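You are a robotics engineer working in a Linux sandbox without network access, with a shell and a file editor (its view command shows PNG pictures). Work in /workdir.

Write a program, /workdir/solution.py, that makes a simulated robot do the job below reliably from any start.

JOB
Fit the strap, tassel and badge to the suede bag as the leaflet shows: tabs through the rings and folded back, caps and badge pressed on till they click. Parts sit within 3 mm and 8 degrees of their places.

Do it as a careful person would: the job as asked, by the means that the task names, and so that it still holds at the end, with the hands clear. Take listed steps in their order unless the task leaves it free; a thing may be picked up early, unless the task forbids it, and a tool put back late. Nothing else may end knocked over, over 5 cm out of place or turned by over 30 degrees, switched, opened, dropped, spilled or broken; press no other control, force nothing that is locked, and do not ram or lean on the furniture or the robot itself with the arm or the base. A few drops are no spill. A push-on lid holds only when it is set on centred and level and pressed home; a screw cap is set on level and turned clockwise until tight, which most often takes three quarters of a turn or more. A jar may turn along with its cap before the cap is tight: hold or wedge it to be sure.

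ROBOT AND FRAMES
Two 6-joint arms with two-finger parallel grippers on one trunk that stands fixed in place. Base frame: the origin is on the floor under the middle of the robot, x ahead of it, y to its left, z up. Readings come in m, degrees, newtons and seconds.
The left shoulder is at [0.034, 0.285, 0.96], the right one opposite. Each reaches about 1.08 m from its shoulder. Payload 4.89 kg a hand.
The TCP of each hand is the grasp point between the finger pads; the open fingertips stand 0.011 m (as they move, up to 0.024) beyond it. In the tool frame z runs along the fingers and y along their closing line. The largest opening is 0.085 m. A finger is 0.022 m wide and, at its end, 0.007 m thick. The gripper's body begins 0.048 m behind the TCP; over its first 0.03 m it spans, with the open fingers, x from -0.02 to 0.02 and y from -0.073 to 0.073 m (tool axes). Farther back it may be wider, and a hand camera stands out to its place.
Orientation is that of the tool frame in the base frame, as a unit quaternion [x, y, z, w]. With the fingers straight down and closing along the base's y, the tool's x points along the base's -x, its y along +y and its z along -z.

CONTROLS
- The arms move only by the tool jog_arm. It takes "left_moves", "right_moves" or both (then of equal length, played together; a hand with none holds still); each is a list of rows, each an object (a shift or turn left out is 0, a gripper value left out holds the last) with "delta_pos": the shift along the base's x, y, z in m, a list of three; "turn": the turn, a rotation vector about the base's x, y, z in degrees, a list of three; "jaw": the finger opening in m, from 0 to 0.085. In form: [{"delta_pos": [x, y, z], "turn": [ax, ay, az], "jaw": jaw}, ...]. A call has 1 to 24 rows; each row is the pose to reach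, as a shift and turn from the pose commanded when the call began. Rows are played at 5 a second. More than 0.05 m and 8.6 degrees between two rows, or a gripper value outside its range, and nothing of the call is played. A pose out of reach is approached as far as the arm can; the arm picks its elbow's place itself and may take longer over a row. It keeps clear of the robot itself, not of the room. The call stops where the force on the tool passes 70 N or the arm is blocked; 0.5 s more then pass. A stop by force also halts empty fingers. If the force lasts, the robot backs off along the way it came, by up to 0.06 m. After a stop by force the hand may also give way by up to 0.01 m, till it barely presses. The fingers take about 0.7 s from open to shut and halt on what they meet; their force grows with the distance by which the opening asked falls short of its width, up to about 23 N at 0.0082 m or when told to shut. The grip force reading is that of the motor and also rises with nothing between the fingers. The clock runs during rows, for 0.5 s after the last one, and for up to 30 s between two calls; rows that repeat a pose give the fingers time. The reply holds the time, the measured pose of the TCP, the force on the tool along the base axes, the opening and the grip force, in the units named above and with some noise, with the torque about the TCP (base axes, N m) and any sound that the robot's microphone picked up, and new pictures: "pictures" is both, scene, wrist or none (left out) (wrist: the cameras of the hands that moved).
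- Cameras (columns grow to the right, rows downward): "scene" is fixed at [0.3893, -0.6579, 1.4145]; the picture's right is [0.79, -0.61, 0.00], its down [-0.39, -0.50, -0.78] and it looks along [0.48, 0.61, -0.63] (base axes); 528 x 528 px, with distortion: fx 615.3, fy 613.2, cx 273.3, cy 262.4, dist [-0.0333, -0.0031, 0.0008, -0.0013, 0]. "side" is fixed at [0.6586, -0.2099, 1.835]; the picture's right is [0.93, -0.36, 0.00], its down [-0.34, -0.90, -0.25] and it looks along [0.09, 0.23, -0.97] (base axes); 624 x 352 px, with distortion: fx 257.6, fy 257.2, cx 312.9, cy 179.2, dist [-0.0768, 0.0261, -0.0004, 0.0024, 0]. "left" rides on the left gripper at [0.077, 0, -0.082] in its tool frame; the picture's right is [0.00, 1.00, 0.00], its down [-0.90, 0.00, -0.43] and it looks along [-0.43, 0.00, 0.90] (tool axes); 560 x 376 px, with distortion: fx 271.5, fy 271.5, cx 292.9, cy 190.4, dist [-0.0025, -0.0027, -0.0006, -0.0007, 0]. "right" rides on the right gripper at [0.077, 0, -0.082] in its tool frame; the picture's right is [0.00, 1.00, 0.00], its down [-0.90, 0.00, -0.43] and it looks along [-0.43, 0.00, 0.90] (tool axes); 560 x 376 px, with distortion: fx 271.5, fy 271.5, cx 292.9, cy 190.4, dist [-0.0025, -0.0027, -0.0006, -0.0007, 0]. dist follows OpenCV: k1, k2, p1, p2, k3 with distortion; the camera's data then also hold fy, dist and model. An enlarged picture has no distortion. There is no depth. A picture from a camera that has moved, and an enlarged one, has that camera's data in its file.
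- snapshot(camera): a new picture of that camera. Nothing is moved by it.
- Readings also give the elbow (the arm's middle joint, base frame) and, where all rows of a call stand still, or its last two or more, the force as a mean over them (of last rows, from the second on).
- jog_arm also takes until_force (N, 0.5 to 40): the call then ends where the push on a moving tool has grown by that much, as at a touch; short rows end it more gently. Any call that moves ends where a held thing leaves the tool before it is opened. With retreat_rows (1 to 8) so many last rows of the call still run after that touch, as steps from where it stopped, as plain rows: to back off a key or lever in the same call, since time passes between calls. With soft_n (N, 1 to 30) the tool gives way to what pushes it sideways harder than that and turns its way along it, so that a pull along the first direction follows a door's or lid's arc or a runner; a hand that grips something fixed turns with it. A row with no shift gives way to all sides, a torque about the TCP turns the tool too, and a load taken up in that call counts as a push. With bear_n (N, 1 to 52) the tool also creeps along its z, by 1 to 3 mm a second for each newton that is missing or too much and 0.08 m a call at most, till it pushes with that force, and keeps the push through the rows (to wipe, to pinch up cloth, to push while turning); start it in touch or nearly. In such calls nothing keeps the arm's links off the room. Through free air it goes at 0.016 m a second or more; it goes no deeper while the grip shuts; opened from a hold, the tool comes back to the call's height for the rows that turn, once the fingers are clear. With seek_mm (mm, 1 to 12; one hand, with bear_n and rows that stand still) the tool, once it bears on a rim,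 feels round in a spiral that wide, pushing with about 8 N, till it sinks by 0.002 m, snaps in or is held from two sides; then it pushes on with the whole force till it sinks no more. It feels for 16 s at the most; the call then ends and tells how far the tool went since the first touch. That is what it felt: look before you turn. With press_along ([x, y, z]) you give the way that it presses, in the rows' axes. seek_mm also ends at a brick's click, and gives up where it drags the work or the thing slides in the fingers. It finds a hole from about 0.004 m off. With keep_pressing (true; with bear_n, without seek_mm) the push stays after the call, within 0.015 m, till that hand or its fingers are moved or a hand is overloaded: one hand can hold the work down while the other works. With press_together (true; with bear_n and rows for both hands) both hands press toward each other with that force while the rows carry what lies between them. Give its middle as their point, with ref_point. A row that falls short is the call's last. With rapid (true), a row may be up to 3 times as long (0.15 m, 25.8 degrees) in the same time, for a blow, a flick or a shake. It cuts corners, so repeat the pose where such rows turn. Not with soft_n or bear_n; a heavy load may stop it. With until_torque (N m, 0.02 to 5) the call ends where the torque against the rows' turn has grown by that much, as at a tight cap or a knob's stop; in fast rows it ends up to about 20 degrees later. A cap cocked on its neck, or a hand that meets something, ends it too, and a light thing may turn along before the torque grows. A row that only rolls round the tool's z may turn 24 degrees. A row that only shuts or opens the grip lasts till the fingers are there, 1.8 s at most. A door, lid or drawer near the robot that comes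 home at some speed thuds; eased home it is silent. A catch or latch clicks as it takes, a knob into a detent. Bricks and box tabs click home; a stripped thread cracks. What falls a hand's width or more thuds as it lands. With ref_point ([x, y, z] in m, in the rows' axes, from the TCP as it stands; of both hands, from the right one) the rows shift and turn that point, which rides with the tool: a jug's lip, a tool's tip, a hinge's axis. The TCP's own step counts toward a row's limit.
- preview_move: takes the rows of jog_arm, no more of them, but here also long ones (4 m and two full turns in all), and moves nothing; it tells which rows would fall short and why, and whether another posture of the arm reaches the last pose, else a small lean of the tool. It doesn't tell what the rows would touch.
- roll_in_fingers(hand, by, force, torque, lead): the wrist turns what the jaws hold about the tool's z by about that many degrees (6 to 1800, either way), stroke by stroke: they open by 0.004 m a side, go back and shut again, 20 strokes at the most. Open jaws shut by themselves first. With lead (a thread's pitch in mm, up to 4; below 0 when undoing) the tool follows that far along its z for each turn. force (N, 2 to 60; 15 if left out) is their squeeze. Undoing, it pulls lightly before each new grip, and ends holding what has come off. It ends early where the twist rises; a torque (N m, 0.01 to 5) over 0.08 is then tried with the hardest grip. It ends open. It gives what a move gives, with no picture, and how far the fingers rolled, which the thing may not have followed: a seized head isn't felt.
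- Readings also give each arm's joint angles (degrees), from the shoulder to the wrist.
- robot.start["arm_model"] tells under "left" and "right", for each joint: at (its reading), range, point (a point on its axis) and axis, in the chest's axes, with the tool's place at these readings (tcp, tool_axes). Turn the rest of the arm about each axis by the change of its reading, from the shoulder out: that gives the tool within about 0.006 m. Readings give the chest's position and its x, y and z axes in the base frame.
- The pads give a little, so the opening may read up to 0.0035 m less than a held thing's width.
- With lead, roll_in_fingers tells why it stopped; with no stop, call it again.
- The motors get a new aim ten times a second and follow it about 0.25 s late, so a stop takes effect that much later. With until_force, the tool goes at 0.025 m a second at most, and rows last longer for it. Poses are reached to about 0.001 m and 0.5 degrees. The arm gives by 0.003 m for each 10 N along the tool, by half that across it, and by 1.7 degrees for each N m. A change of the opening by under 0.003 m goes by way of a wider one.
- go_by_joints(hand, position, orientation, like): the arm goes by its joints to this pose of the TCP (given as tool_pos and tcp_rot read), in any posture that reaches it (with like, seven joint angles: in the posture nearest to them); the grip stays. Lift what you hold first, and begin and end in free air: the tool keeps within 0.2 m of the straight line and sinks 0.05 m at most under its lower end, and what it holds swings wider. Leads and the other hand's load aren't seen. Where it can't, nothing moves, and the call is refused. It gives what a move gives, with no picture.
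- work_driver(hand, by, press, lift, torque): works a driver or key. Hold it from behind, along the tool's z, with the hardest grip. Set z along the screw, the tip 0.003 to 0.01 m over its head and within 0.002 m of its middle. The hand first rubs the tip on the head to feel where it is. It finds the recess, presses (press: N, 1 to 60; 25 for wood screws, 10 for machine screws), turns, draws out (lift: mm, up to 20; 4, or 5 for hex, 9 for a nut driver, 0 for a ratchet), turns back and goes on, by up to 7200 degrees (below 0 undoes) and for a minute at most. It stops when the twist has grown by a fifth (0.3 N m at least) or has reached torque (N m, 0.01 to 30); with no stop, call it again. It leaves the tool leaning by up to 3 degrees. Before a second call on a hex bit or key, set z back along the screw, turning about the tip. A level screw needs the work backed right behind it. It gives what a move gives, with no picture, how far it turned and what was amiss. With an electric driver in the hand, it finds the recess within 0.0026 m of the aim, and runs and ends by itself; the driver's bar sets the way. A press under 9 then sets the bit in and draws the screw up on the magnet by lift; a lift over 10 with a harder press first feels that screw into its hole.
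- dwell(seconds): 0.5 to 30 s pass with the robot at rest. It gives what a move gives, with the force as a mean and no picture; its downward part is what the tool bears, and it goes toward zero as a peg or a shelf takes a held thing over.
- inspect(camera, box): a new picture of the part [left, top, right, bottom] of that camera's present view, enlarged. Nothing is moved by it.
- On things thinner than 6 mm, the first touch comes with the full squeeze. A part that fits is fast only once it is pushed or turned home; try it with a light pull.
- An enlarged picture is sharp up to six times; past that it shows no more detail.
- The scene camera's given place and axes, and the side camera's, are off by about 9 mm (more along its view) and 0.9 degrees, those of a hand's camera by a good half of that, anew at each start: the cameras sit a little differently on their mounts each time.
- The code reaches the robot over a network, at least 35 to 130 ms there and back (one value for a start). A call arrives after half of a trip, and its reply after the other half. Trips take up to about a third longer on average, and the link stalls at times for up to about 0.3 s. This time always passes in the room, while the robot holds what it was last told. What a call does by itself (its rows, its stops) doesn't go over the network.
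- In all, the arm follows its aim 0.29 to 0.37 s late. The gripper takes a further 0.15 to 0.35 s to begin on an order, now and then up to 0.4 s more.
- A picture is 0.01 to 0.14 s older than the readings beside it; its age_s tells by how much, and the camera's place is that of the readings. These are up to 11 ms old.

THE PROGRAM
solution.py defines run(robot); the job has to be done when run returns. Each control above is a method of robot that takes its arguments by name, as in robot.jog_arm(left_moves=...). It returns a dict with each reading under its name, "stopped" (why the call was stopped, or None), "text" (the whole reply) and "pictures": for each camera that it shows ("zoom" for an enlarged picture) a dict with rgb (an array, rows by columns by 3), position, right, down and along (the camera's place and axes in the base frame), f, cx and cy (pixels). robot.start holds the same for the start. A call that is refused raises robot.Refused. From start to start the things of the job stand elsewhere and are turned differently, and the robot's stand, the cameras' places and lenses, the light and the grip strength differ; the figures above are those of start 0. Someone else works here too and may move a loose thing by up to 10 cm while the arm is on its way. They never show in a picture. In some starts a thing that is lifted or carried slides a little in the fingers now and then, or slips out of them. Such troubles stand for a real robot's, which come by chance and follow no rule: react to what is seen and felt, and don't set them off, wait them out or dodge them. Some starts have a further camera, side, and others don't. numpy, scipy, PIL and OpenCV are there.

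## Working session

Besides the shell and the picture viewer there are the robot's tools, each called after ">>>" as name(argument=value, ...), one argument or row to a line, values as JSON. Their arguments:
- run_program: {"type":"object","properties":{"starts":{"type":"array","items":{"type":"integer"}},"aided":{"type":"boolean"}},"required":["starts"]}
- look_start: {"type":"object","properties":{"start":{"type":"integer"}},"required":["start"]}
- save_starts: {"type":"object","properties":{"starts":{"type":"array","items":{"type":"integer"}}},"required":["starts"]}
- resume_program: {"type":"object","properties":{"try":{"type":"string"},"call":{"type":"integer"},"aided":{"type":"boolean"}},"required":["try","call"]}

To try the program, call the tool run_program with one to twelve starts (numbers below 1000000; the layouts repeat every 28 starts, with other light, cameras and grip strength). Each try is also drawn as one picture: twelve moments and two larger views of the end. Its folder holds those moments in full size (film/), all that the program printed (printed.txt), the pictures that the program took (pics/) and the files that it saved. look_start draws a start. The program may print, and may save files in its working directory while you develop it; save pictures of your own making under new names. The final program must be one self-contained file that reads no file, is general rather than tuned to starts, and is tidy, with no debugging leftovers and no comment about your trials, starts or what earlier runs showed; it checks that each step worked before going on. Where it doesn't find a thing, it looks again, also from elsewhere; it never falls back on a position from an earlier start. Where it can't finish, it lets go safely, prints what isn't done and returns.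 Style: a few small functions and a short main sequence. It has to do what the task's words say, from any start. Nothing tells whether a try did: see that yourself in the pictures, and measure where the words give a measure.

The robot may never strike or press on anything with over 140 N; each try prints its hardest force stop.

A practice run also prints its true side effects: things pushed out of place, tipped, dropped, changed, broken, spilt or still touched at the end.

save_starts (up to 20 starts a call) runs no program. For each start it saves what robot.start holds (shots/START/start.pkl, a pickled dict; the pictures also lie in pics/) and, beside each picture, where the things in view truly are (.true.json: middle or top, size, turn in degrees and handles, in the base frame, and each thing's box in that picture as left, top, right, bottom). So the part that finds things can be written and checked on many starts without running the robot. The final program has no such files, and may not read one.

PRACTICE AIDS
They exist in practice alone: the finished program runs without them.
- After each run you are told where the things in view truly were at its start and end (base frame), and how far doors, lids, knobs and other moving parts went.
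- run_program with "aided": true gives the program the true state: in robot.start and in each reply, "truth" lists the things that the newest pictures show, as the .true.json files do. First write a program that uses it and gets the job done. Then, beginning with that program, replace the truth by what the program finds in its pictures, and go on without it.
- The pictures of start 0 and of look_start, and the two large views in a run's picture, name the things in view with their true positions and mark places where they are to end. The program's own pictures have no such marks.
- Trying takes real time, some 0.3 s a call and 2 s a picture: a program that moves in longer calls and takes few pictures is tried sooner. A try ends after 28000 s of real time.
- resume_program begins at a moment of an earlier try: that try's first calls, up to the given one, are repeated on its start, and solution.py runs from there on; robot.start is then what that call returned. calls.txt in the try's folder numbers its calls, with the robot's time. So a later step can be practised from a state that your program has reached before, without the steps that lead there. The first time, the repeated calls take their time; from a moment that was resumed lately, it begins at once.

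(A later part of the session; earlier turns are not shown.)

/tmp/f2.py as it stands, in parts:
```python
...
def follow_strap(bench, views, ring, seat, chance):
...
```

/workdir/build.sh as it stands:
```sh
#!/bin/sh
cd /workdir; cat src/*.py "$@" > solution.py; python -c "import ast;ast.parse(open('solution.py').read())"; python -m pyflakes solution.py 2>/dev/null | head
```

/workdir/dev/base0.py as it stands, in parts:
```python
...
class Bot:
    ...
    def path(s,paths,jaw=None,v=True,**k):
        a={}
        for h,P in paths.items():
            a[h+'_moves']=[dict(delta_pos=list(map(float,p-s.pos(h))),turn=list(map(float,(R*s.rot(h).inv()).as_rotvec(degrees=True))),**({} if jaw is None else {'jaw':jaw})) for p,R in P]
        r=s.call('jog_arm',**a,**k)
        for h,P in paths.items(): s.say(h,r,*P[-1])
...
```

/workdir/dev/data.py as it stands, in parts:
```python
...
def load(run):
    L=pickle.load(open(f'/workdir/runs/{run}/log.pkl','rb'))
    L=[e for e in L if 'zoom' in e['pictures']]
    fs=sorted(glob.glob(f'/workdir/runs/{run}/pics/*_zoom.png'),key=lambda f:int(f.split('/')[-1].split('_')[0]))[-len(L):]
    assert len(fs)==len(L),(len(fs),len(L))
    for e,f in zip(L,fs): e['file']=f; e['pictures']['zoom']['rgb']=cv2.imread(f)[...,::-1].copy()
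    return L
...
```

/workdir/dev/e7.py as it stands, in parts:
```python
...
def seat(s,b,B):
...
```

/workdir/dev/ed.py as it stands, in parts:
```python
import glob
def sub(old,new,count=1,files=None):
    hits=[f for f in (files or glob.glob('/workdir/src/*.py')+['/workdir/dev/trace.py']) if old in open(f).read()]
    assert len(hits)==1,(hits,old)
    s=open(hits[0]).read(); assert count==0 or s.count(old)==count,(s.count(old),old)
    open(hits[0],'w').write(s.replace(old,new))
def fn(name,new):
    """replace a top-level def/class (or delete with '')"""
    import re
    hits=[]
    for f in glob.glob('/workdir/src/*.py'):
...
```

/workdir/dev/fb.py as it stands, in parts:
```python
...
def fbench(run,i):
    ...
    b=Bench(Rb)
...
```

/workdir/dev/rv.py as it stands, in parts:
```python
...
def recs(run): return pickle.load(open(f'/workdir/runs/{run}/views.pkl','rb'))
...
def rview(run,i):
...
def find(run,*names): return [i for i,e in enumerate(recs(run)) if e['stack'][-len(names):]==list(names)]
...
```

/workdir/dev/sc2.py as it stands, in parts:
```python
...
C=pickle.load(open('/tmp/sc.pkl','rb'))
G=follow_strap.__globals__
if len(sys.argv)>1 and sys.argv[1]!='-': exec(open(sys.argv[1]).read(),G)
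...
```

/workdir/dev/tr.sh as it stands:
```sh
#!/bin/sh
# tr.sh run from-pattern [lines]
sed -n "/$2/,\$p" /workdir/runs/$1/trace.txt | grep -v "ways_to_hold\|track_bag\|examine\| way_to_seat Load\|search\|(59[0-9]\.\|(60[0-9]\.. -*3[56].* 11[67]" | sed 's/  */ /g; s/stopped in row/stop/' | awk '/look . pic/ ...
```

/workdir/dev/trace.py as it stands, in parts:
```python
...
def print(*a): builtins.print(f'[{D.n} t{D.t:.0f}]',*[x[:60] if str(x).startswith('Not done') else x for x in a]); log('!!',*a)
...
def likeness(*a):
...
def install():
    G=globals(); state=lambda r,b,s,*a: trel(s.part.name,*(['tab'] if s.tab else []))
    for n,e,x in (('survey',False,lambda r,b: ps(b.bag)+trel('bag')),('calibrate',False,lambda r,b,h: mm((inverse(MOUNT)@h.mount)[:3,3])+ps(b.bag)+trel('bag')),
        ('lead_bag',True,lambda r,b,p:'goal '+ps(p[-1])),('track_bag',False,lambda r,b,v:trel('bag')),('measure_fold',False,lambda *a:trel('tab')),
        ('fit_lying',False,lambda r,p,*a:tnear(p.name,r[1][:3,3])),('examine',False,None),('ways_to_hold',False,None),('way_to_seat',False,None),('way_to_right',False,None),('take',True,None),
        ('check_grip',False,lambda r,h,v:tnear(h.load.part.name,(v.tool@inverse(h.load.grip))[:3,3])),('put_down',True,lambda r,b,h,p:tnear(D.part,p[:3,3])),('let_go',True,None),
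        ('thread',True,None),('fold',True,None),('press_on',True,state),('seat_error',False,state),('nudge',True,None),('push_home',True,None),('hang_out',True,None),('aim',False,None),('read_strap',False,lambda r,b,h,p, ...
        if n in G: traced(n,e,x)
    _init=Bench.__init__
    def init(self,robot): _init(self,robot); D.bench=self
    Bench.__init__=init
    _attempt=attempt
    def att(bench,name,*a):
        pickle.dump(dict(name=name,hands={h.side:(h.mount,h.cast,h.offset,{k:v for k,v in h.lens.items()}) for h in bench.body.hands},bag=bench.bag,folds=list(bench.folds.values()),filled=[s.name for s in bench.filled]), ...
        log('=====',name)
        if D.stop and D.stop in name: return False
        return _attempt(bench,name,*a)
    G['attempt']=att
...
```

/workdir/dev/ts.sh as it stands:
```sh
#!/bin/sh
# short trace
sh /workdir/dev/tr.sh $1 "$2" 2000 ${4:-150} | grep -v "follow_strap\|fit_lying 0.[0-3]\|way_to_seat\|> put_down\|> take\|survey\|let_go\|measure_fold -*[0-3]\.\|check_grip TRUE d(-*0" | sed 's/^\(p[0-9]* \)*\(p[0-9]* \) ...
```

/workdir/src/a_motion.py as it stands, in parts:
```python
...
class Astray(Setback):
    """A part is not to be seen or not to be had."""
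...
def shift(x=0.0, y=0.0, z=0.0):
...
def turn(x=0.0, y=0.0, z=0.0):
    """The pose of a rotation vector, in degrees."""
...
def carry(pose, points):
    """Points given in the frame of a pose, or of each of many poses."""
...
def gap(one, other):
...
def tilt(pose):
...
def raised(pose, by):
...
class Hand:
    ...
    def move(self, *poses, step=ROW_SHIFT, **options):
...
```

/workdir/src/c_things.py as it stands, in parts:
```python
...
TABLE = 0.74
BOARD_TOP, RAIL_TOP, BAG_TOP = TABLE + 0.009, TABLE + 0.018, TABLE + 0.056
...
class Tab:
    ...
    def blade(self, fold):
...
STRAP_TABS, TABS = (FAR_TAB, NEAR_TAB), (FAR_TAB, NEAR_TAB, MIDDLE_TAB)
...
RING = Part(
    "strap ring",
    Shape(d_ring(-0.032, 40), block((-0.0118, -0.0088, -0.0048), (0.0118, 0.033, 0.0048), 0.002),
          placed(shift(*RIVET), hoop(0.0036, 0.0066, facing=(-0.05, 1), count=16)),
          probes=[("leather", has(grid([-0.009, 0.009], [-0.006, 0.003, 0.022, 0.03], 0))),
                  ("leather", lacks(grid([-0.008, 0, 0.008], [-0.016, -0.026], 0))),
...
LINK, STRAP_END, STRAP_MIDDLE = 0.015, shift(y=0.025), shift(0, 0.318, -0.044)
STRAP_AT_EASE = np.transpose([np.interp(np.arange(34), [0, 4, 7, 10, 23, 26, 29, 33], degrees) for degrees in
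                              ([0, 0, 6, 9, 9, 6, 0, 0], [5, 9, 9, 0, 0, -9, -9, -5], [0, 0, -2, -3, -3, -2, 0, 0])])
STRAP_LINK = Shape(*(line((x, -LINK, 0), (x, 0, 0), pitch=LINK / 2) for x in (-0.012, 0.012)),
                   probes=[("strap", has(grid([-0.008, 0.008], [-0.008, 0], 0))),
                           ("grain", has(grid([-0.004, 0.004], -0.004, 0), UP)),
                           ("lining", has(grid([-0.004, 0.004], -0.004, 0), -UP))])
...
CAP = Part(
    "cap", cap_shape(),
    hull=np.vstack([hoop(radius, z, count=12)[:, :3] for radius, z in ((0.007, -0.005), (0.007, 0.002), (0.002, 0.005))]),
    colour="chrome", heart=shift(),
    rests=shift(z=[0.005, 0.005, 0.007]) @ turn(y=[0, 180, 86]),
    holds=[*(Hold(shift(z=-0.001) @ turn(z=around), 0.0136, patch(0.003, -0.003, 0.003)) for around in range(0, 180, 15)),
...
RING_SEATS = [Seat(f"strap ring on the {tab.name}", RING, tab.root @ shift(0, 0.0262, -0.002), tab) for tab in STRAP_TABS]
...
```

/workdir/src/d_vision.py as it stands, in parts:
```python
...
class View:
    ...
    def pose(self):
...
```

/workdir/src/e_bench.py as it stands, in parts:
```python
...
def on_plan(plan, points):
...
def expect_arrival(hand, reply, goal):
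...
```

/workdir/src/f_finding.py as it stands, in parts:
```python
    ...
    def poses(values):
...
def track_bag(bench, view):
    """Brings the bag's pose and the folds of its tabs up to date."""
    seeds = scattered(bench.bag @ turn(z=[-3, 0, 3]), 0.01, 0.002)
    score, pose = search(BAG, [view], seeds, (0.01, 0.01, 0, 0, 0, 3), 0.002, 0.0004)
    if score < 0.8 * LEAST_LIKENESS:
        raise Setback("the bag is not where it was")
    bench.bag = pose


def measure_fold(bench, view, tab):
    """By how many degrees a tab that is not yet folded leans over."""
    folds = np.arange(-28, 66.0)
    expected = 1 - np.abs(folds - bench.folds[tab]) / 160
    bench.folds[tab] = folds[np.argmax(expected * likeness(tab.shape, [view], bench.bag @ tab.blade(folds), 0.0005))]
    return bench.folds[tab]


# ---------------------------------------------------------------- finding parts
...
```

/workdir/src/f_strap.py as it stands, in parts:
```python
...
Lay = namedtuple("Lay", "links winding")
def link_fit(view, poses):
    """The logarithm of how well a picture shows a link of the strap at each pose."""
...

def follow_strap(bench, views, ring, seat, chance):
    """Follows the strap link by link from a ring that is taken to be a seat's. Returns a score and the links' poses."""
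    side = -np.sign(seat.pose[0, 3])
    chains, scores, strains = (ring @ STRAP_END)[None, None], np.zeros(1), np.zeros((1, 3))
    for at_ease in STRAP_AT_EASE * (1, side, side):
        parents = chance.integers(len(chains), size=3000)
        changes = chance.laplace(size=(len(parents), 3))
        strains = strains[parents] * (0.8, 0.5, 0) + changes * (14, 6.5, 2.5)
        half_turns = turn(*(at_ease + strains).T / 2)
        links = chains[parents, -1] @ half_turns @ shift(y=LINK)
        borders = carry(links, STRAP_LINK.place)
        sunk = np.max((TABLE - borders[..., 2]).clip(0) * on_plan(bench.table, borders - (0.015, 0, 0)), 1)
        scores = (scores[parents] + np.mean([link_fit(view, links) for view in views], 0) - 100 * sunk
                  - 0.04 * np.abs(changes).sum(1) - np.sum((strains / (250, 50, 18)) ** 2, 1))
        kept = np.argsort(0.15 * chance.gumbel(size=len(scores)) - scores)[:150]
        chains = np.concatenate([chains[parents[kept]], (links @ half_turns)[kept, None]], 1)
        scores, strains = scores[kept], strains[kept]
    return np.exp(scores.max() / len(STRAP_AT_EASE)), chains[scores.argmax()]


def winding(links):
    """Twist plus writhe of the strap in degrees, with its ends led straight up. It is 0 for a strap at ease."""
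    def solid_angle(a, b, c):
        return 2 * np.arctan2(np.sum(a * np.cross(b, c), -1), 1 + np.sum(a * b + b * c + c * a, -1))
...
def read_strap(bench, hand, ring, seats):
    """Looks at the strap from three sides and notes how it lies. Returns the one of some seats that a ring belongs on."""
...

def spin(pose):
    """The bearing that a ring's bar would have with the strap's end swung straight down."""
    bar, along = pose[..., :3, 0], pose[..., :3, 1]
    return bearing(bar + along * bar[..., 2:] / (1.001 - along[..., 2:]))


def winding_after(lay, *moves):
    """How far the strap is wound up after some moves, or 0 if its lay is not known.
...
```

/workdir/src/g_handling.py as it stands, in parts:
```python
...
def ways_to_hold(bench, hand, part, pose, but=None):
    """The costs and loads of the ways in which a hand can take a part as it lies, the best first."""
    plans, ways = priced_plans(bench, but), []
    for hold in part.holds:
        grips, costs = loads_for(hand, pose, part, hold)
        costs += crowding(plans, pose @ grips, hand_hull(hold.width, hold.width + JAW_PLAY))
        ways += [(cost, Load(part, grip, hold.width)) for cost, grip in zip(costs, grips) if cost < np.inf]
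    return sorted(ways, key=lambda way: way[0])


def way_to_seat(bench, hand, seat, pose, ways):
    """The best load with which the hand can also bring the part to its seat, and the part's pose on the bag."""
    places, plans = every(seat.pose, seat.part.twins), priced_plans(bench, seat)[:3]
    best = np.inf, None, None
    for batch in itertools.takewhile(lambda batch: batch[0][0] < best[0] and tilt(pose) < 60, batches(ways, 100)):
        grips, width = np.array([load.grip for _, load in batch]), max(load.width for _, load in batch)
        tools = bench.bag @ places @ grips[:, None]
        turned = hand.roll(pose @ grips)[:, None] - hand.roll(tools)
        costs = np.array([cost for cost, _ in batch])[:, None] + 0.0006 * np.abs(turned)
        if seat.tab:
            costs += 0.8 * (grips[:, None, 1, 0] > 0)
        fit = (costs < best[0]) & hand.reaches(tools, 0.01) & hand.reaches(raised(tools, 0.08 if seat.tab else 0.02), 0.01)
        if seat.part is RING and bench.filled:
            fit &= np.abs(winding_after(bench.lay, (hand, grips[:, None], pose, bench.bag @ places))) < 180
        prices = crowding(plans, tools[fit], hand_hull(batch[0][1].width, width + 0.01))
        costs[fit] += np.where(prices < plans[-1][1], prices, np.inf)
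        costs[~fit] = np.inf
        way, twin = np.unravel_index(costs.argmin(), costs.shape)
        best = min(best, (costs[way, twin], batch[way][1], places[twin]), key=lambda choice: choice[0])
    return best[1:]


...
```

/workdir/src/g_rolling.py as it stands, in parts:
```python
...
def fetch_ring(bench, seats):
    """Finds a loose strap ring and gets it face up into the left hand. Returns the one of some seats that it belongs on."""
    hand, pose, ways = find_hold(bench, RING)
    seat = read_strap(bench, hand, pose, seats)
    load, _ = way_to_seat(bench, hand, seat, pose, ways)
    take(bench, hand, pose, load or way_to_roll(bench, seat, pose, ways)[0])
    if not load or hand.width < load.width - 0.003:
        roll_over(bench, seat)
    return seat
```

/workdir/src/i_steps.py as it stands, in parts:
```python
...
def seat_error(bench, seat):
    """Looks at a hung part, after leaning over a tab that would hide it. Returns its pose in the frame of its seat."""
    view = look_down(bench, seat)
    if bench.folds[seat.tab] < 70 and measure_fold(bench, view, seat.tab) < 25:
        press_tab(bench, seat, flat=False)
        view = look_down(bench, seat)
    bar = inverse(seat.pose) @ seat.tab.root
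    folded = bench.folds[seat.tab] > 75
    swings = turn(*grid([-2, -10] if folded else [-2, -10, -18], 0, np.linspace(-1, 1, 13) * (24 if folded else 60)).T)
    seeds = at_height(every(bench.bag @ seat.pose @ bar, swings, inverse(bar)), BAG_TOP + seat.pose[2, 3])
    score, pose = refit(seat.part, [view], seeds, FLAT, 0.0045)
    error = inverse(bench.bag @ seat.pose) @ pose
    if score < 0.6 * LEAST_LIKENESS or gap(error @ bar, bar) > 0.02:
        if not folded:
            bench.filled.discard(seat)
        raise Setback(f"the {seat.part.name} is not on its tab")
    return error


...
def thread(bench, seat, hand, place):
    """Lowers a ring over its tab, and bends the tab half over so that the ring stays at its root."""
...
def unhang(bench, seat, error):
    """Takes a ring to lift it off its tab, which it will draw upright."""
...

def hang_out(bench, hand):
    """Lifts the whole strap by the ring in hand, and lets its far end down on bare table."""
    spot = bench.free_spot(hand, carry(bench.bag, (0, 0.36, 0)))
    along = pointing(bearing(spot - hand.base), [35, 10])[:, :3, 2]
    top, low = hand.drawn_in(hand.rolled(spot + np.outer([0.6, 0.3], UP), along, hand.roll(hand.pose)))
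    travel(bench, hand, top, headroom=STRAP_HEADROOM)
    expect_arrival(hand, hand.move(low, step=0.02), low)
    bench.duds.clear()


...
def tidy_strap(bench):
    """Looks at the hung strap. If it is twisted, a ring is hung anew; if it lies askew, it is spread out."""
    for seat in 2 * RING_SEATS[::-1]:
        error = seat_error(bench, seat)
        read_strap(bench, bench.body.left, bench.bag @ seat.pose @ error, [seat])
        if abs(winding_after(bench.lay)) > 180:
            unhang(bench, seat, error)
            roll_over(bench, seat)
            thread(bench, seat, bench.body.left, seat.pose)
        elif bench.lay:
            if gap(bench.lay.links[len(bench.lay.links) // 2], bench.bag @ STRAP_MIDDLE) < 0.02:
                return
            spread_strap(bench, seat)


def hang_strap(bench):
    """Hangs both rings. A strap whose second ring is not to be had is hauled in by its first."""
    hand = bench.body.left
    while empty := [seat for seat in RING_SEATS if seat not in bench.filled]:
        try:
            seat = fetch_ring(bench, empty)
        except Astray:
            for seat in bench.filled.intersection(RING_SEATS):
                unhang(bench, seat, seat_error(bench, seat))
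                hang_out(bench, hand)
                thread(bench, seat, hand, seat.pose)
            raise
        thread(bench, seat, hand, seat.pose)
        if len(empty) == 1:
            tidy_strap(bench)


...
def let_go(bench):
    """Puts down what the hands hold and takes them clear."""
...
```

```bash
cd /workdir; cat src/e_bench.py
```

```text
# ---------------------------------------------------------------- the bench

CELL = 0.002
CELLS = np.stack(np.meshgrid(np.arange(0.4, 1.2, CELL), np.arange(-0.9, 0.9, CELL), TABLE, indexing="ij"), -1)[:, :, 0]
BOARD_CORNERS = grid([-0.1, 0.1], [-0.12, 0.12], 0)


def plan_pixels(points):
    """The columns and rows of points on a plan of the work area."""
    return (points[..., 1::-1] - CELLS[0, 0, 1::-1]) / CELL


def on_plan(plan, points):
    column, row = np.moveaxis(plan_pixels(points) + 0.5, -1, 0).astype(int)
    return plan[row.clip(0, plan.shape[0] - 1), column.clip(0, plan.shape[1] - 1)]


def pile(heights, points):
    """Raises a plan of heights to the top of a convex thing."""
    covered = fill_hull(np.zeros(heights.shape, np.uint8), plan_pixels(points), 1) > 0
    heights[covered] = np.maximum(heights[covered], points[:, 2].max())


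def standing(top):
    """The corners of a thing's top, with those under them on the table."""
    return np.vstack([top, top * (1, 1, 0) + TABLE * UP])


def widened(plan, margin):
    return cv2.dilate(plan, cv2.getStructuringElement(cv2.MORPH_ELLIPSE, (2 * round(margin / CELL) + 1,) * 2))


def depth_within(region):
    return cv2.distanceTransform(np.uint8(region), cv2.DIST_L2, 5) * CELL


def clearance(heights, poses, hull):
    """How far a thing at each pose is above a plan of heights."""
    poses = np.reshape(poses, (-1, 4, 4))
    lots = (carry(batch, hull) for batch in batches(poses, 500))
    return np.concatenate([[], *(np.min(points[..., 2] - on_plan(heights, points), 1) for points in lots)])


def colour_plan(views, colour, cells, hidden_by=()):
    """The most that any picture shows of a colour at each cell; -1 where none shows the cell."""
    plans = []
    for view in views:
        image = np.where(view.clear, view.colour(colour), -1).astype(np.float32)
        for points in hidden_by:
            fill_hull(image, view.project(points), -1)
        plans.append(view.sample(image, view.project(cells)))
    return np.max(plans, 0)


def best_stretch(votes):
    sums = np.cumsum(votes)
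    end = np.argmax(sums - np.minimum.accumulate(sums))
    return slice(end - np.argmin(sums[end::-1]), end + 1)


class Bench:
    """The robot, and what it knows of the table and of the work on it."""

    def __init__(self, robot):
        self.body = Body(robot)
        self.bag = self.board = self.tall = self.lay = None
        self.table = self.clutter = np.zeros(CELLS.shape[:2], bool)
        self.folds = dict.fromkeys(TABS, 0.0)
        self.filled = set()
        self.lead, self.duds = None, []    # where the part being fetched was last, and where none could be had

    def map_table(self, views):
        """Notes how far the table reaches and what else lies on it. What is broad, like the leaflet, is taken to be tall."""
        blue = colour_plan(views, "table", CELLS, [standing(carry(self.board, 1.04 * BOARD_CORNERS)), *self.bag_hulls()])
        votes = (blue >= 0) * (blue - 0.45)
        front = best_stretch(votes[:, np.abs(CELLS[0, :, 1]) < 0.55].sum(1)).start
        self.table = np.zeros_like(self.table)
        self.table[front:, best_stretch(votes[front:front + 150].sum(0))] = True
        other = (depth_within(self.table) > 0.006) & (blue >= 0) & (blue < 0.5)
        self.clutter = ndimage.binary_opening(other, np.ones((2, 2)))
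        broad = np.float32(widened(np.uint8(depth_within(self.clutter) > 0.04), 0.07) * self.clutter)
        if broad.any():
            fill_hull(broad, plan_pixels(CELLS[broad > 0]), 1)
        self.tall = TABLE + (2 * depth_within(broad)).clip(0, 0.3)

    def bag_hulls(self):
        return [standing(carry(self.bag, 1.04 * BAG_CORNERS)), *map(self.tab_hull, TABS)]

    def tab_hull(self, tab):
        return carry(self.bag @ tab.blade(self.folds[tab]), grid([-0.013, 0.013], [-0.006, 0.0014], [0, tab.length]))

    def ground(self):
        """A plan of the heights of what a part may lie on."""
        heights = np.full(CELLS.shape[:2], TABLE, np.float32)
        for corners in (BOARD_CORNERS, *(grid(*np.transpose(rail)) for rail in RAILS)):
            pile(heights, carry(self.board, corners))
        pile(heights, carry(self.bag, BAG_CORNERS))
        return heights

    def obstacles(self, margin, but=None):
        """A plan of the heights of what the hands must not strike."""
        heights = np.maximum(self.ground(), self.tall)
        for tab in TABS:
            pile(heights, self.tab_hull(tab))
            for stud in tab.studs:
                pile(heights, carry(self.bag @ stud, [STUD_TOP * UP]))
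        for seat in self.filled:
            if seat is not but:
                pile(heights, carry(self.bag @ seat.pose, seat.part.hull * (1, 1, 1 if seat.tab is None else 0.3)))
        return widened(heights, margin)

    def note_lying(self, part, pose, there):
        self.clutter = fill_hull(np.uint8(self.clutter), plan_pixels(carry(pose, 1.5 * part.hull)), int(there)) > 0

    def free_spot(self, hand, wish):
        """A point of bare table near a given one, well within reach and well away from the edges."""
        room = depth_within(self.table & ~self.clutter & (self.obstacles(0.01) < TABLE + 0.001))
        stretch = np.linalg.norm((CELLS - hand.base)[..., :2], axis=-1)
        cost = (np.linalg.norm(CELLS - wish, axis=-1) + 3 * (stretch - 0.82).clip(0)
                - 5 * room.clip(0, 0.055) - 2 * depth_within(self.table).clip(0, 0.15))
        return CELLS.reshape(-1, 3)[cost.argmin()]


# ---------------------------------------------------------------- getting about

def way_over(bench, hand, goal, headroom):
    """Rows to a pose in free air that pass over everything, no higher than they need be."""
    rows = np.array([hand.pose, *hand.route(goal, step=0.035)])
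    hull = hand_hull(hand.width, 0.045)
    if hand.load:
        hull = np.vstack([hull, carry(inverse(hand.load.grip), hand.load.part.hull)])
    level = rows[:, 2, 3] + (headroom - clearance(bench.obstacles(0.03), rows, hull)).clip(0)
    rows = at_height(rows, np.minimum(np.maximum.accumulate(level), np.maximum.accumulate(level[::-1])[::-1]))
    rows = hand.drawn_in(rows)
    return hand.route(*rows[gap(rows, hand.pose) > 1e-4], goal)


def travel(bench, hand, goal, jaw=None, headroom=0.018):
    park(bench, [other for other in bench.body.hands if other is not hand])
    expect_arrival(hand, bench.body.play({hand: way_over(bench, hand, goal, headroom)}, jaw), goal)


def expect_arrival(hand, reply, goal):
    if hand.load and hand.width < hand.load.width - 0.004:
        raise Setback(f"the {hand.load.part.name} slipped out of the fingers")
    if reply["stopped"] or gap(hand.pose, goal) > 0.012:
        raise Setback(f"the {hand.side} hand did not get through: {reply['stopped']}")


def park(bench, hands):
    """Takes hands up and aside, where their cameras overlook the table."""
    routes = {hand: hand.route(at_height(hand.pose, max(hand.pose[2, 3], 0.92)), hand.rest)
              for hand in hands if gap(hand.pose, hand.rest) > 0.01 or angle(hand.pose, hand.rest) > 3}
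    if routes:
        bench.body.play(routes, WIDEST)


def viewpoint(bench, hand, point, distance, roll=None, lean=0):
    """A pose from which the hand's camera sees a point, as near to a roll of the wrist and a lean as may be."""
    leans, rolls, backs = grid(np.arange(0, 51, 5), np.arange(-160, 161, 20), distance + np.array([0, 0.04, 0.1, 0.2])).T
    along = pointing(bearing(point - hand.base), leans)[:, :3, 2]
    poses = hand.rolled(point - backs[:, None] * along, along, rolls)
    cost = np.abs(leans - lean) + 0.5 * np.abs(rolls - (hand.roll(hand.pose) if roll is None else roll)) + 400 * backs
    free = hand.reaches(poses, 0.012) & (clearance(bench.obstacles(0.02), poses, hand_hull(hand.width, WIDEST)) > 0.015)
    return poses[np.argmin(cost + 1e4 * ~free)]
```

```bash
cd /workdir/dev; sed -n 1,48p ../src/c_things.py; cat > q2.py <<'E'
from rv import *
import os
rows=[]
for run in sorted(d for d in os.listdir('../runs') if d[:3]>='020'):
    if not os.path.exists(f'../runs/{run}/views.pkl'): continue
    R=recs(run)
    for i in find(run,'seat_error'):
        e=R[i]; v=rview(run,i); bag=R[min(i+1,len(R)-1)]['bag']
        if gap(bag,e['bag'])>0.004: continue
        tab=min(TABS,key=lambda t:gap(bag@t.root,e['tool']))
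        T=[t['now'] for t in e['truth'] if 'now' in t and t['name'][:4]==tab.name[:4]]
        if not T: continue
        folds=np.arange(-28,91.0); l=likeness(tab.shape,[v],bag@tab.blade(folds),0.0005)
        rows.append((run,i,tab.name[0],float(T[0]),l))
pickle.dump(rows,open('/tmp/q2.pkl','wb')); print(len(rows))
E
python q2.py; python - <<'E'
import pickle,numpy as np
rows=pickle.load(open('/tmp/q2.pkl','rb')); folds=np.arange(-28,91.0)
for kind in ('lr','m'):
  for lo,hi in((-30,25),(25,66),(66,85),(85,91)):
    r=[x for x in rows if x[2] in kind and lo<=x[3]<hi]
    if not r: continue
    a=np.array([x[4][folds<66].max() for x in r]); b=np.array([x[4][folds>=66].max() for x in r]); e=np.array([folds[x[4].argmax()]-x[3] for x in r])
    print(kind,lo,hi,len(r),'low',np.percentile(a,[0,5,50,95,100]).round(2),'high',np.percentile(b,[0,5,50,95,100]).round(2),'ratio',np.percentile(a/b,[0,5,50,95,100]).round(2),'err',np.percentile(e,[0,5,50,95,100]).round(0))
E
```

```text
# ---------------------------------------------------------------- the things of the job

TABLE = 0.74
BOARD_TOP, RAIL_TOP, BAG_TOP = TABLE + 0.009, TABLE + 0.018, TABLE + 0.056
STUD_TOP = 0.0135


class Tab:
    """A tab of the bag. In the frame of its root it folds toward -y, and its part lies toward +y."""

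    def __init__(self, name, root, length, studs):
        self.name, self.root, self.length = name, root, length
        self.studs = [at_height(root @ shift(y=-distance), 0) for distance in studs]
        base = block((-0.0123, -0.0125, -0.0067), (0.0123, 0.0005 - length, -0.0015))
        stud = np.vstack([hoop(0.0016, STUD_TOP - 0.0012, 45, (-0.7, 1), 12), wire([(0, 0, 0.009), (0, 0, 0.012)], 0.00165, 0.001)])
        self.base = np.vstack([placed(root, base), *(placed(pose, stud) for pose in self.studs)])
        blade = block((-0.0122, -0.00135, 0), (0.0122, 0.00135, length))
        holes = [placed(shift(z=distance + 0.0003) @ turn(x=side), hoop(0.0032, 0.00135, facing=(0.4, 1), count=12))
                 for distance in studs for side in (90, -90)]
        self.shape = Shape(blade[blade[:, 2] > 0.001], *holes,
                           probes=[("suede", lacks(grid([-0.008, 0.008], 0, np.linspace(0.3, 0.9, 5) * length)))])

    def blade(self, fold):
        return self.root @ turn(x=fold)


# A hold: a frame whose y is the closing line, the width across it, and the points where the pads should bear.
Hold = namedtuple("Hold", "frame width contact")
# A kind of loose part: its look, points that enclose it, the colour it is spotted by and where that is on it,
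# its poses on level ground, its holds, and the turns that leave it as it was.
Part = namedtuple("Part", "name shape hull colour heart rests holds twins")


class Seat:
    """The place of a part on the bag: it hangs on a tab, or is pressed onto a fitting."""

    def __init__(self, name, part, pose, tab=None, fitting=None):
        self.name, self.part, self.pose, self.tab, self.fitting = name, part, pose, tab, fitting


def d_ring(bar, upto):
    arc = [(0.01685 * np.cos(a), bar + 0.0112 + 0.0167 * np.sin(a), 0) for a in np.radians(np.arange(0, upto + 1, 10))]
    side = np.array([(0.01685, bar + 0.002, 0), *arc])
    return np.vstack([wire(points, 0.0016) for points in (side, side * (-1, 1, 1), [(-0.015, bar, 0), (0.015, bar, 0)])])


262
lr -30 25 20 low [0.26 0.32 0.36 0.46 0.47] high [0.31 0.31 0.36 0.4  0.45] ratio [0.58 0.83 0.99 1.43 1.49] err [ -0.  -0. 110. 115. 115.]
lr 25 66 108 low [0.55 0.57 0.63 0.68 0.7 ] high [0.22 0.23 0.27 0.31 0.38] ratio [1.71 1.96 2.39 2.69 2.89] err [-1. -1.  0.  1.  1.]
lr 66 85 4 low [0.27 0.28 0.38 0.45 0.45] high [0.57 0.59 0.68 0.68 0.68] ratio [0.4  0.42 0.6  0.66 0.66] err [-4. -4. -2.  0.  0.]
lr 85 91 96 low [0.18 0.18 0.23 0.3  0.32] high [0.42 0.49 0.65 0.7  0.71] ratio [0.26 0.28 0.34 0.57 0.66] err [-14.  -3.  -1.   0.   1.]
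m 25 66 16 low [0.46 0.46 0.51 0.58 0.59] high [0.25 0.27 0.33 0.4  0.42] ratio [1.23 1.26 1.6  1.91 1.96] err [-1. -1. -0.  1.  1.]
m 85 91 18 low [0.21 0.21 0.25 0.31 0.32] high [0.45 0.46 0.57 0.64 0.65] ratio [0.35 0.36 0.42 0.59 0.61] err [-11. -10.   0.   0.   0.]
```

```bash
cd /workdir/dev; cat > /tmp/e.py <<'E'
from ed import *
fn('follow_strap','''def follow_strap(bench, views, ring, seat, chance):
    """Follows the strap link by link from a ring that is taken to be a seat's. Returns a score and the links' poses."""
    side, ground = -np.sign(seat.pose[0, 3]), bench.ground()
    chains, scores, strains = (ring @ STRAP_END)[None, None], np.zeros(1), np.zeros((1, 3))
    for at_ease in STRAP_AT_EASE * (1, side, side):
        parents = chance.integers(len(chains), size=6000)
        changes = chance.laplace(size=(len(parents), 3))
        strains = strains[parents] * (0.8, 0.5, 0) + changes * (20, 9, 3.5)
        half_turns = turn(*(at_ease + strains).T / 2)
        links = chains[parents, -1] @ half_turns @ shift(y=LINK)
        borders = carry(links, STRAP_LINK.place)
        sunk = np.max((TABLE - borders[..., 2]).clip(0) * on_plan(bench.table, borders - (0.015, 0, 0)), 1)
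        doubled = np.any(np.linalg.norm(chains[parents, :-2, :3, 3] - links[:, None, :3, 3], axis=-1) < LINK, 1)
        on_bag = on_plan(ground, links[:, :3, 3]) > RAIL_TOP + 0.01
        scores = (scores[parents] + np.mean([link_fit(view, links) for view in views], 0) - 100 * sunk - 0.5 * doubled - on_bag
                  - 0.04 * np.abs(changes).sum(1) - np.sum((strains / (250, 50, 18)) ** 2, 1))
        order = np.argsort(-scores)
        kinds = np.round(links[order, :3] * (3, 3, 0, 330)).reshape(len(order), -1)
        kept = order[np.sort(np.unique(kinds.astype(int), axis=0, return_index=True)[1])][:300]
        chains = np.concatenate([chains[parents[kept]], (links @ half_turns)[kept, None]], 1)
        scores, strains = scores[kept], strains[kept]
    return np.exp(scores[0] / len(STRAP_AT_EASE)), chains[0]
''')
fn('measure_fold','''def measure_fold(bench, view, tab):
    """By how many degrees a tab leans over. Its base looks like a folded tab, so only a pressed tab may pass for one."""
    folds = np.arange(-28, 91.0)
    scores, raised_up = likeness(tab.shape, [view], bench.bag @ tab.blade(folds), 0.0005), folds < 66
    if bench.folds[tab] < 70 or scores[raised_up].max() > 0.78 * scores.max():
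        bench.folds[tab] = folds[np.argmax(raised_up * scores * (1 - np.abs(folds - min(bench.folds[tab], 45)) / 160))]
    return bench.folds[tab]
''')
sub("if bench.folds[seat.tab] < 70 and measure_fold(bench, view, seat.tab) < 25:","""capped = any(gap(cap.pose, stud) < 0.02 for cap in bench.filled for stud in seat.tab.studs)
    if not capped and measure_fold(bench, view, seat.tab) < 25:""")
sub('''    """Brings the bag's pose and the folds of its tabs up to date."""''','''    """Brings the bag's pose up to date."""''')
E
cp /tmp/e.py e_.py; python e_.py; cd ..; ./build.sh dev/trace.py dev/x.py; cd dev; sed -n 84,88p ../src/c_things.py; tail -6 ../src/c_things.py; time OMP_NUM_THREADS=1 OPENBLAS_NUM_THREADS=1 python sc2.py
```

```text
FAR_TAB = Tab("right-hand tab", shift(0.09, 0.075, 0.007), 0.056, (0.021, 0.043))
NEAR_TAB = Tab("left-hand tab", shift(-0.09, 0.075, 0.007), 0.056, (0.021, 0.043))
MIDDLE_TAB = Tab("middle tab", shift(0, 0.029, 0.007) @ turn(z=180), 0.0367, (0.024,))
STRAP_TABS, TABS = (FAR_TAB, NEAR_TAB), (FAR_TAB, NEAR_TAB, MIDDLE_TAB)
PLATE, PLATE_CORNERS = shift(0.0749, -0.0369, 0), ((-0.0161, -0.0061, 0.0003), (0.0161, 0.0061, 0.0035))

RING_SEATS = [Seat(f"strap ring on the {tab.name}", RING, tab.root @ shift(0, 0.0262, -0.002), tab) for tab in STRAP_TABS]
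TASSEL_SEAT = Seat("tassel", TASSEL, MIDDLE_TAB.root @ shift(0, 0.036, 0), MIDDLE_TAB)
CAP_SEATS = [Seat(f"cap {number} of the {tab.name}", CAP, raised(stud, 0.014), fitting=STUD_SHAPE)
             for tab in TABS for number, stud in enumerate(tab.studs, 1)]
BADGE_SEAT = Seat("badge", BADGE, raised(PLATE, 0.0043), fitting=PLATE_SHAPE)
2:0.37/-27 0.37/-48 0.29/-190 | 3:0.38/-37 0.38/-45 0.25X | 4:0.40/-34 0.41/-43 0.31/-205 | 5:0.41/-18 0.41/-20 0.27X | 8:0.40/-517 0.37/-563 0.32/-514 | 9:0.41X 0.43X 0.41X | 14:0.31X 0.30X 0.37/-118 | 22:0.38/299 0.40/240 0.29X | 23:0.39/283 0.40/276 0.24X | 40:0.40/-43 0.41/-49 0.27X | 41:0.41/-48 0.41/-67 0.27X | 46:0.33/186 0.34/378 0.27/-8 | 68:0.30X 0.29X 0.29X | 83:0.34/213 0.36/192 0.22X | 103:0.28/360 0.31X 0.32X | 104:0.23X 0.34/622 0.30X | 105:0.28X 0.25X 0.27X | 106:0.19X 0.25X 0.25X | 107:0.31/713 0.31/704 0.33/346 | 108:0.36/196 0.37/161 0.24X | 115:0.32/448 0.33/393 0.30X | 116:0.31X 0.27X 0.28X | 117:0.25X 0.26X 0.28X | 118:0.27X 0.33/638 0.24X | 119:0.31/704 0.27X 0.27X
ok 119 of 127 single 118.0 ident 123 time 2.226474001025903
real	7m31.089s
user	14m40.671s
sys	0m3.202s
```

```bash
cd /workdir/dev; cat > e_.py <<'E'
from ed import *
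sub('''        if seat.tab:
            costs += 0.8 * (grips[:, None, 1, 0] > 0)
''','''        if seat.tab:
            costs += 0.8 * (grips[:, None, 1, 0] > 0)
        if seat.part is RING:
            wound = np.abs(winding_after(bench.lay, (hand, grips[:, None], pose, bench.bag @ places)))
            costs += np.where(wound < 180, 0, np.inf if bench.filled else (wound - 180) / 90)
''')
sub('''        if seat.part is RING and bench.filled:
            fit &= np.abs(winding_after(bench.lay, (hand, grips[:, None], pose, bench.bag @ places))) < 180
''','')
sub('''    seat = read_strap(bench, hand, pose, seats)
    load, _''','''    seat = read_strap(bench, hand, pose, seats)
    if bench.filled and is_tangled(bench):
        raise Astray("the strap is too tangled to follow")
    load, _''')
sub('''def spin(pose):''','''def is_tangled(bench):
    """Whether the strap could not be followed, while shaking it out may still help."""
    return bench.lay is None and bench.shakes < 2


def spin(pose):''')
sub("        self.filled = set()\n","        self.filled, self.shakes = set(), 0\n")
sub('''    expect_arrival(hand, hand.move(low, step=0.02), low)
''','''    expect_arrival(hand, hand.move(low, step=0.02), low)
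    bench.shakes += 1
''')
sub('''        if abs(winding_after(bench.lay)) > 180:
            unhang''','''        if is_tangled(bench):
            unhang(bench, seat, error)
            let_go(bench)
            raise Astray("the hung strap is too tangled to follow")
        if abs(winding_after(bench.lay)) > 180:
            unhang''')
fn('hang_strap','''def hang_strap(bench):
    """Hangs both rings. A strap that is tangled, or whose second ring is not to be had, is shaken out by its first."""
    hand = bench.body.left
    try:
        while empty := [seat for seat in RING_SEATS if seat not in bench.filled]:
            seat = fetch_ring(bench, empty)
            thread(bench, seat, hand, seat.pose)
            if len(empty) == 1:
                tidy_strap(bench)
    except Astray:
        for seat in bench.filled.intersection(RING_SEATS):
            unhang(bench, seat, seat_error(bench, seat))
            shake_out(bench, hand)
            thread(bench, seat, hand, seat.pose)
        raise
''')
sub("def hang_out(","def shake_out(")
E
python e_.py; sed -i "s/'hang_out'/'shake_out'/" trace.py; cd ..; ./build.sh dev/trace.py dev/x.py; cd dev; cat > q3.py <<'E'
from fb import *
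C=pickle.load(open('/tmp/sc.pkl','rb')); R={k:r for k,r,t in pickle.load(open('/tmp/sc2.pkl','rb'))}
for k,c in enumerate(C):
    if k and C[k-1]['run']==c['run'] or tilt(c['P'])>60 or k+1>=len(C) or C[k+1]['run']!=c['run'] or c['end'][2]>0.785: continue
    b=fbench(c['run'],c['idx'][2]); links=max(R[k][:2],key=lambda x:x[0])[3][:-1]; b.lay=Lay(links,winding(links)); h=b.body.left
    seat=[s for s in RING_SEATS if ('left' in s.name)==(c['who']=='L')][0]
    g=[e['load'][1] for e in recs(c['run'])[c['idx'][2]:] if e['load']][0]
    print(k,c['run'],c['who'],round(b.lay.winding),'pred',round(winding_after(b.lay,(h,g,c['P'],b.bag@seat.pose))),'other side',round(winding_after(b.lay,(h,g@turn(z=180),c['P'],b.bag@seat.pose))),'read',round(max(R[k+1][:2],key=lambda x:x[0]*x[1])[2]),'tilt',round(tilt(C[k+1]['P'])))
E
python q3.py; sh ts.sh 023_start32 "." 400 150 | grep -B7 -A3 "no longer" | head -40
```

```text
0 020_start10 R -183 pred -11 other side -371 read -85 tilt 0
7 020_start11 L -347 pred -129 other side -129 read -517 tilt 0
12 020_start13 L -110 pred 254 other side -106 read 245 tilt 10
21 020_start4 L 84 pred 214 other side 574 read 240 tilt 180
32 020_start5 R 25 pred 31 other side 31 read 15 tilt 0
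35 020_start7 R -62 pred 179 other side -181 read 338 tilt 0
38 020_start8 R -136 pred -31 other side -391 read -90 tilt 0
46 020_start9 R 387 pred 298 other side 298 read 78 tilt 180
51 021_start13 L -106 pred 256 other side -104 read -23 tilt 10
53 021_start4 L 58 pred 548 other side 188 read 439 tilt 0
57 021_start8 L -172 pred 279 other side -81 read 402 tilt 0
60 022_start10 R -189 pred -18 other side -378 read -80 tilt 0
64 022_start11 L -372 pred -137 other side -137 read -145 tilt 0
70 022_start4 L 83 pred 576 other side 216 read 414 tilt 0
75 022_start7 R -114 pred 130 other side -230 read 327 tilt 0
79 022_start8 R -139 pred -1 other side -361 read -63 tilt 0
83 022_start9 R 154 pred 55 other side 55 read 75 tilt 180
87 023_start30 L 79 pred -102 other side -102 read 73 tilt 0
91 023_start32 L 66 pred 558 other side 198 read 419 tilt 0
95 023_start33 R 33 pred 39 other side 39 read 32 tilt 0
98 023_start35 R -69 pred 169 other side -191 read 321 tilt 0
102 023_start36 L -119 pred 338 other side -22 read 360 tilt 0
108 023_start37 R 129 pred 42 other side 42 read 99 tilt 180
114 023_start38 L -151 pred 362 other side 2 read 393 tilt 0
120 023_start39 L -363 pred -138 other side -138 read -77 tilt 180
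123 023_start41 L -103 pred 259 other side -101 read 397 tilt 0
p63 238 t413 seat_error (-0.3 2.9 -0.0)y-0.5t10 TRUE ring (-89.5 101.9 5.0)y0t3; ring (91.0 100.3 5.0)y-3t3; left leat 89.9; right lea 
240 t421 . l (672.4 126.5 828.7) F [-0.2, 0.0, 1.3] w 0.0103 stop 23 (left hand): F
241 t422 press_tab 90
241 t422 ===== press on cap 1 of the right-hand tab
241 t422 > press_on cap 1 of the right-hand tab
p65 245 t427 fit_lying 0.495 (913.3 -59.7 745.0)y1.2t0 TRUE d(-2.3 0.7 -0.0)y171.0t0
p66 247 t431 fit_lying 0.593 (911.1 -59.4 745.0)y-143.6t0 TRUE d(-0.1 0.4 -0.0)y171.0t0
p67 249 t434 !! press on cap 1 of the right-hand tab: the cap is no longer where it was
254 t441 > press_on cap 1 of the right-hand tab
p71 257 t447 fit_lying 0.605 (911.2 -59.3 745.0)y77.5t0 TRUE d(-0.2 0.3 -0.0)y171.0t0
p72 259 t449 fit_lying 0.598 (911.2 -59.3 745.0)y-231.6t0 TRUE d(-0.2 0.3 -0.0)y171.0t0
p73 261 t451 !! press on cap 1 of the right-hand tab: the cap is no longer where it was
266 t457 > press_on cap 1 of the right-hand tab
p77 269 t462 fit_lying 0.589 (910.8 -59.3 745.0)y42.7t0 TRUE d(0.2 0.3 0.0)y171.0t0
p78 271 t464 fit_lying 0.611 (911.2 -59.2 745.0)y40.8t0 TRUE d(-0.2 0.2 0.0)y171.0t0
```

```bash
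cd /workdir/dev; grep -A3 "> take.*(911" ../runs/023_start32/trace.txt | cut -c1-170 | head -16; python rv.py 4 0.6 023_start32:66,67,73,79
```

```text
247 t431   > take  right (911.1 -59.4 745.0)y-143.6t0 Load[(-0.2 0.4 21.9) z[-0.12  0.21 -0.97] x[ 0.5 -0.8 -0.2] w0.0136]
249 t434    look r pic 67
249 t434    search 0.10 (914.8 -61.3 745.0)y-143.6t0
249 t434  !! press on cap 1 of the right-hand tab: the cap is no longer where it was
--
259 t449   > take  right (911.2 -59.3 745.0)y-231.6t0 Load[(-0.4 -0.2 21.9) z[-0.21 -0.12 -0.97] x[ 0.8  0.5 -0.2] w0.0136]
261 t451    look r pic 73
261 t451    search 0.15 (911.0 -59.6 745.0)y-231.6t0
261 t451  !! press on cap 1 of the right-hand tab: the cap is no longer where it was
--
271 t464   > take  right (911.2 -59.2 745.0)y40.8t0 Load[(0.2 -0.4 21.9) z[ 0.12 -0.21 -0.97] x[-0.5  0.8 -0.2] w0.0136]
273 t466    look r pic 79
273 t466    search 0.24 (911.1 -59.4 745.0)y40.9t0
280 t476    . r (911.8 -59.4 767.1) F [0.2, -0.3, -0.5] w 0.0134
```

View /workdir/v/a.png

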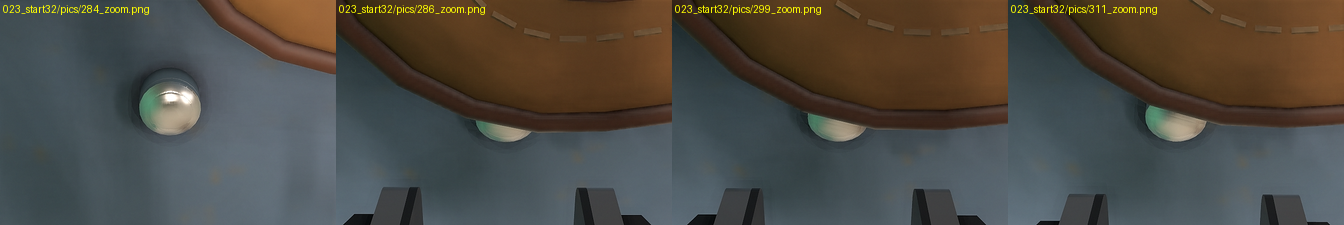

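```bash
cd /workdir/dev; cat > e_.py <<'E'
from ed import *
sub('''def viewpoint(bench''','''def hidden(bench, hand, tools, point):
    """Whether something large stands between a point and the hand's camera, at each pose of the tool."""
    rays = point + np.linspace(0.1, 1, 19)[:, None] * ((tools @ hand.mount)[:, None, :3, 3] - point)
    return np.any(rays[..., 2] < on_plan(np.maximum(bench.ground(), bench.tall), rays), 1)


def viewpoint(bench''')
sub("return poses[np.argmin(cost + 1e4 * ~free)]","return poses[np.argmin(cost + 100 * hidden(bench, hand, poses, point) + 1e4 * ~free)]")
sub('''        ways += [(cost, Load''','''        costs += 2 * hidden(bench, hand, raised(pose @ grips, 0.015), pose[:3, 3])
        ways += [(cost, Load''')
E
python e_.py; cd ..; ./build.sh dev/trace.py dev/x.py; cd dev; python names.py; python - <<'E'
from fb import *
b=fbench('023_start32',66); h=b.body.right
w=ways_to_hold(b,h,CAP,shift(.9111,-.0594,.745)); print(len(w),w[0][0],w[0][1].grip)
E
cat ../src/h_layout.py
```

```text
unused ['run'] long [442, 1208, 1258, 1460, 1521]
389 0.4745019527355068 [[-0.9925  0.      0.1219  0.0054]
 [ 0.      1.      0.      0.    ]
 [-0.1219  0.     -0.9925  0.0209]
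 [ 0.      0.      0.      1.    ]]


# ---------------------------------------------------------------- laying the bag out

COARSE = CELLS[2::5, 2::5]


def shortfall(bench, bags):
    """By how much the hands fall short of the seats, with the bag at each pose."""
    left, right = bench.body.hands
    needs = [(left, seat.pose @ shift(0, 0.015, 0.1), 0) for seat in RING_SEATS]
    needs += [(right, raised(seat.pose, 0.04), 21) for seat in CAP_SEATS]
    needs += [(right, raised(seat.pose, 0.1), 0) for seat in (TASSEL_SEAT, BADGE_SEAT)]
    spare = [hand.spare_reach(shift(*np.moveaxis((bags @ pose)[..., :3, 3], -1, 0)) @ pointing(30, lean)) for hand, pose, lean in needs]
    return (0.02 - np.min(spare, 0)).clip(0)


def covered(plan, yaw):
    """The sum of a plan under the bag, for the bag at each coarse cell."""
    outline = fill_hull(np.zeros((41, 41), np.float32), carry(turn(z=yaw), BAG_CORNERS)[:, 1::-1] * 100 + 20, 1)
    return cv2.filter2D(cv2.blur(np.float32(plan), (5, 5))[2::5, 2::5], -1, outline, borderType=cv2.BORDER_REPLICATE)


def bag_path(bench, goal_yaw):
    """The cost and the poses of the bag's way to a yaw and into reach that disturbs least."""
    start_yaw = heading(bench.bag)
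    yaws = np.pad(np.linspace(start_yaw, goal_yaw, int(abs(goal_yaw - start_yaw) / 7.5) + 2), 4, "edge")
    board = fill_hull(np.zeros(bench.table.shape, np.float32), plan_pixels(carry(bench.board, BOARD_CORNERS)), 1)
    things = np.float32(bench.clutter + 3 * board + 10 * (bench.tall > TABLE))
    in_the_way = widened(things, 0.008) + 5 * depth_within(~bench.table)
    crowded = 10 * in_the_way + 1.5 * widened(np.float32(bench.clutter), 0.04)
    places = shift(*np.moveaxis(COARSE, -1, 0)) @ shift(z=BAG_TOP - TABLE)
    stretch = (0.03 - np.max([hand.spare_reach(places @ pointing(0)) for hand in bench.body.hands], 0)).clip(0)
    strides = 0.3 * np.sum(np.mgrid[-3:4, -3:4] ** 2, 0)
    apart = gap(places, bench.bag)
    totals = [np.where(apart == apart.min(), 0, 1e9)]
    for yaw in yaws[1:]:
        totals.append(ndimage.grey_erosion(totals[-1], structure=-strides) + covered(in_the_way, yaw) + 1000 * stretch)
    final = totals.pop() + covered(crowded, goal_yaw) + 1e5 * shortfall(bench, places @ turn(z=goal_yaw))
    cells = [np.array(np.unravel_index(final.argmin(), final.shape))]
    for total in reversed(totals):
        row, column = cells[0]
        before = np.pad(total, 3, constant_values=1e9)[row:row + 7, column:column + 7] + strides
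        cells.insert(0, cells[0] - 3 + np.unravel_index(before.argmin(), before.shape))
    middles = ndimage.uniform_filter1d(COARSE[tuple(np.transpose(cells))], 3, 0, mode="nearest")
    return final.min() + 2 * abs(wrapped(goal_yaw)), shift(*(middles - middles[0] + bench.bag[:3, 3]).T) @ turn(z=yaws)


def tab_pinch(bench, path):
    """The hand and its poses for leading the bag by the middle tab along as much of a path as it can."""
    pinch = MIDDLE_TAB.blade(np.clip(bench.folds[MIDDLE_TAB], -25, 25)) @ shift(z=0.015)
    options = []
    for hand, (side, lean, sideways) in itertools.product(bench.body.hands, grid([0, 180], [0, 15, -15, 30, -30], [0, 15, -15])):
        poses = path @ shift(*pinch[:3, 3]) @ turn(x=sideways) @ pointing(side, lean) @ shift(z=-0.017)
        fit = hand.reaches(raised(poses, 0.05)) & (np.abs(np.diff(hand.roll(poses), prepend=hand.roll(poses[0]))) < 50)
        count = np.cumprod(fit).sum()
        options.append((50 * count - abs(lean) - 3 * abs(sideways) + 20 * hand.spare_reach(poses).min(), hand, poses[:count]))
    return max(options, key=lambda option: option[0])[1:]


def lead_bag(bench, path):
    """Takes most of the bag's weight by its middle tab and slides it along a path."""
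    hand, poses = tab_pinch(bench, path)
    if len(poses) < 2:
        raise Setback("the bag is out of reach")
    travel(bench, hand, raised(poses[0], 0.05), 0.036)
    track_bag(bench, hand.look())
    if gap(bench.bag, path[0]) > 0.006:
        raise Setback("the bag has been moved")
    expect_arrival(hand, hand.move(poses[0], until_force=8), poses[0])
    hand.set_jaw(0)
    reply = hand.move(*raised(poses, 0.0085), poses[-1], poses[-1])
    release(hand, 0.03)
    if reply["stopped"]:
        raise Setback(f"the bag did not follow: {reply['stopped']}")


def lay_out_bag(bench):
    """Turns the bag's top toward the strap's side, within reach of both hands."""
    for moves in range(4):
        survey(bench)
        if abs(heading(bench.bag) - 5) < 22 and shortfall(bench, bench.bag) < (0.011 if moves else 0.001):
            return
        goals = [yaw + whole for yaw in (-10, 0, 20) for whole in (-360, 0, 360) if abs(yaw + whole - heading(bench.bag)) < 250]
        lead_bag(bench, min((bag_path(bench, goal) for goal in goals), key=lambda plan: plan[0])[1])
    raise Setback("the bag is still not laid out")
```

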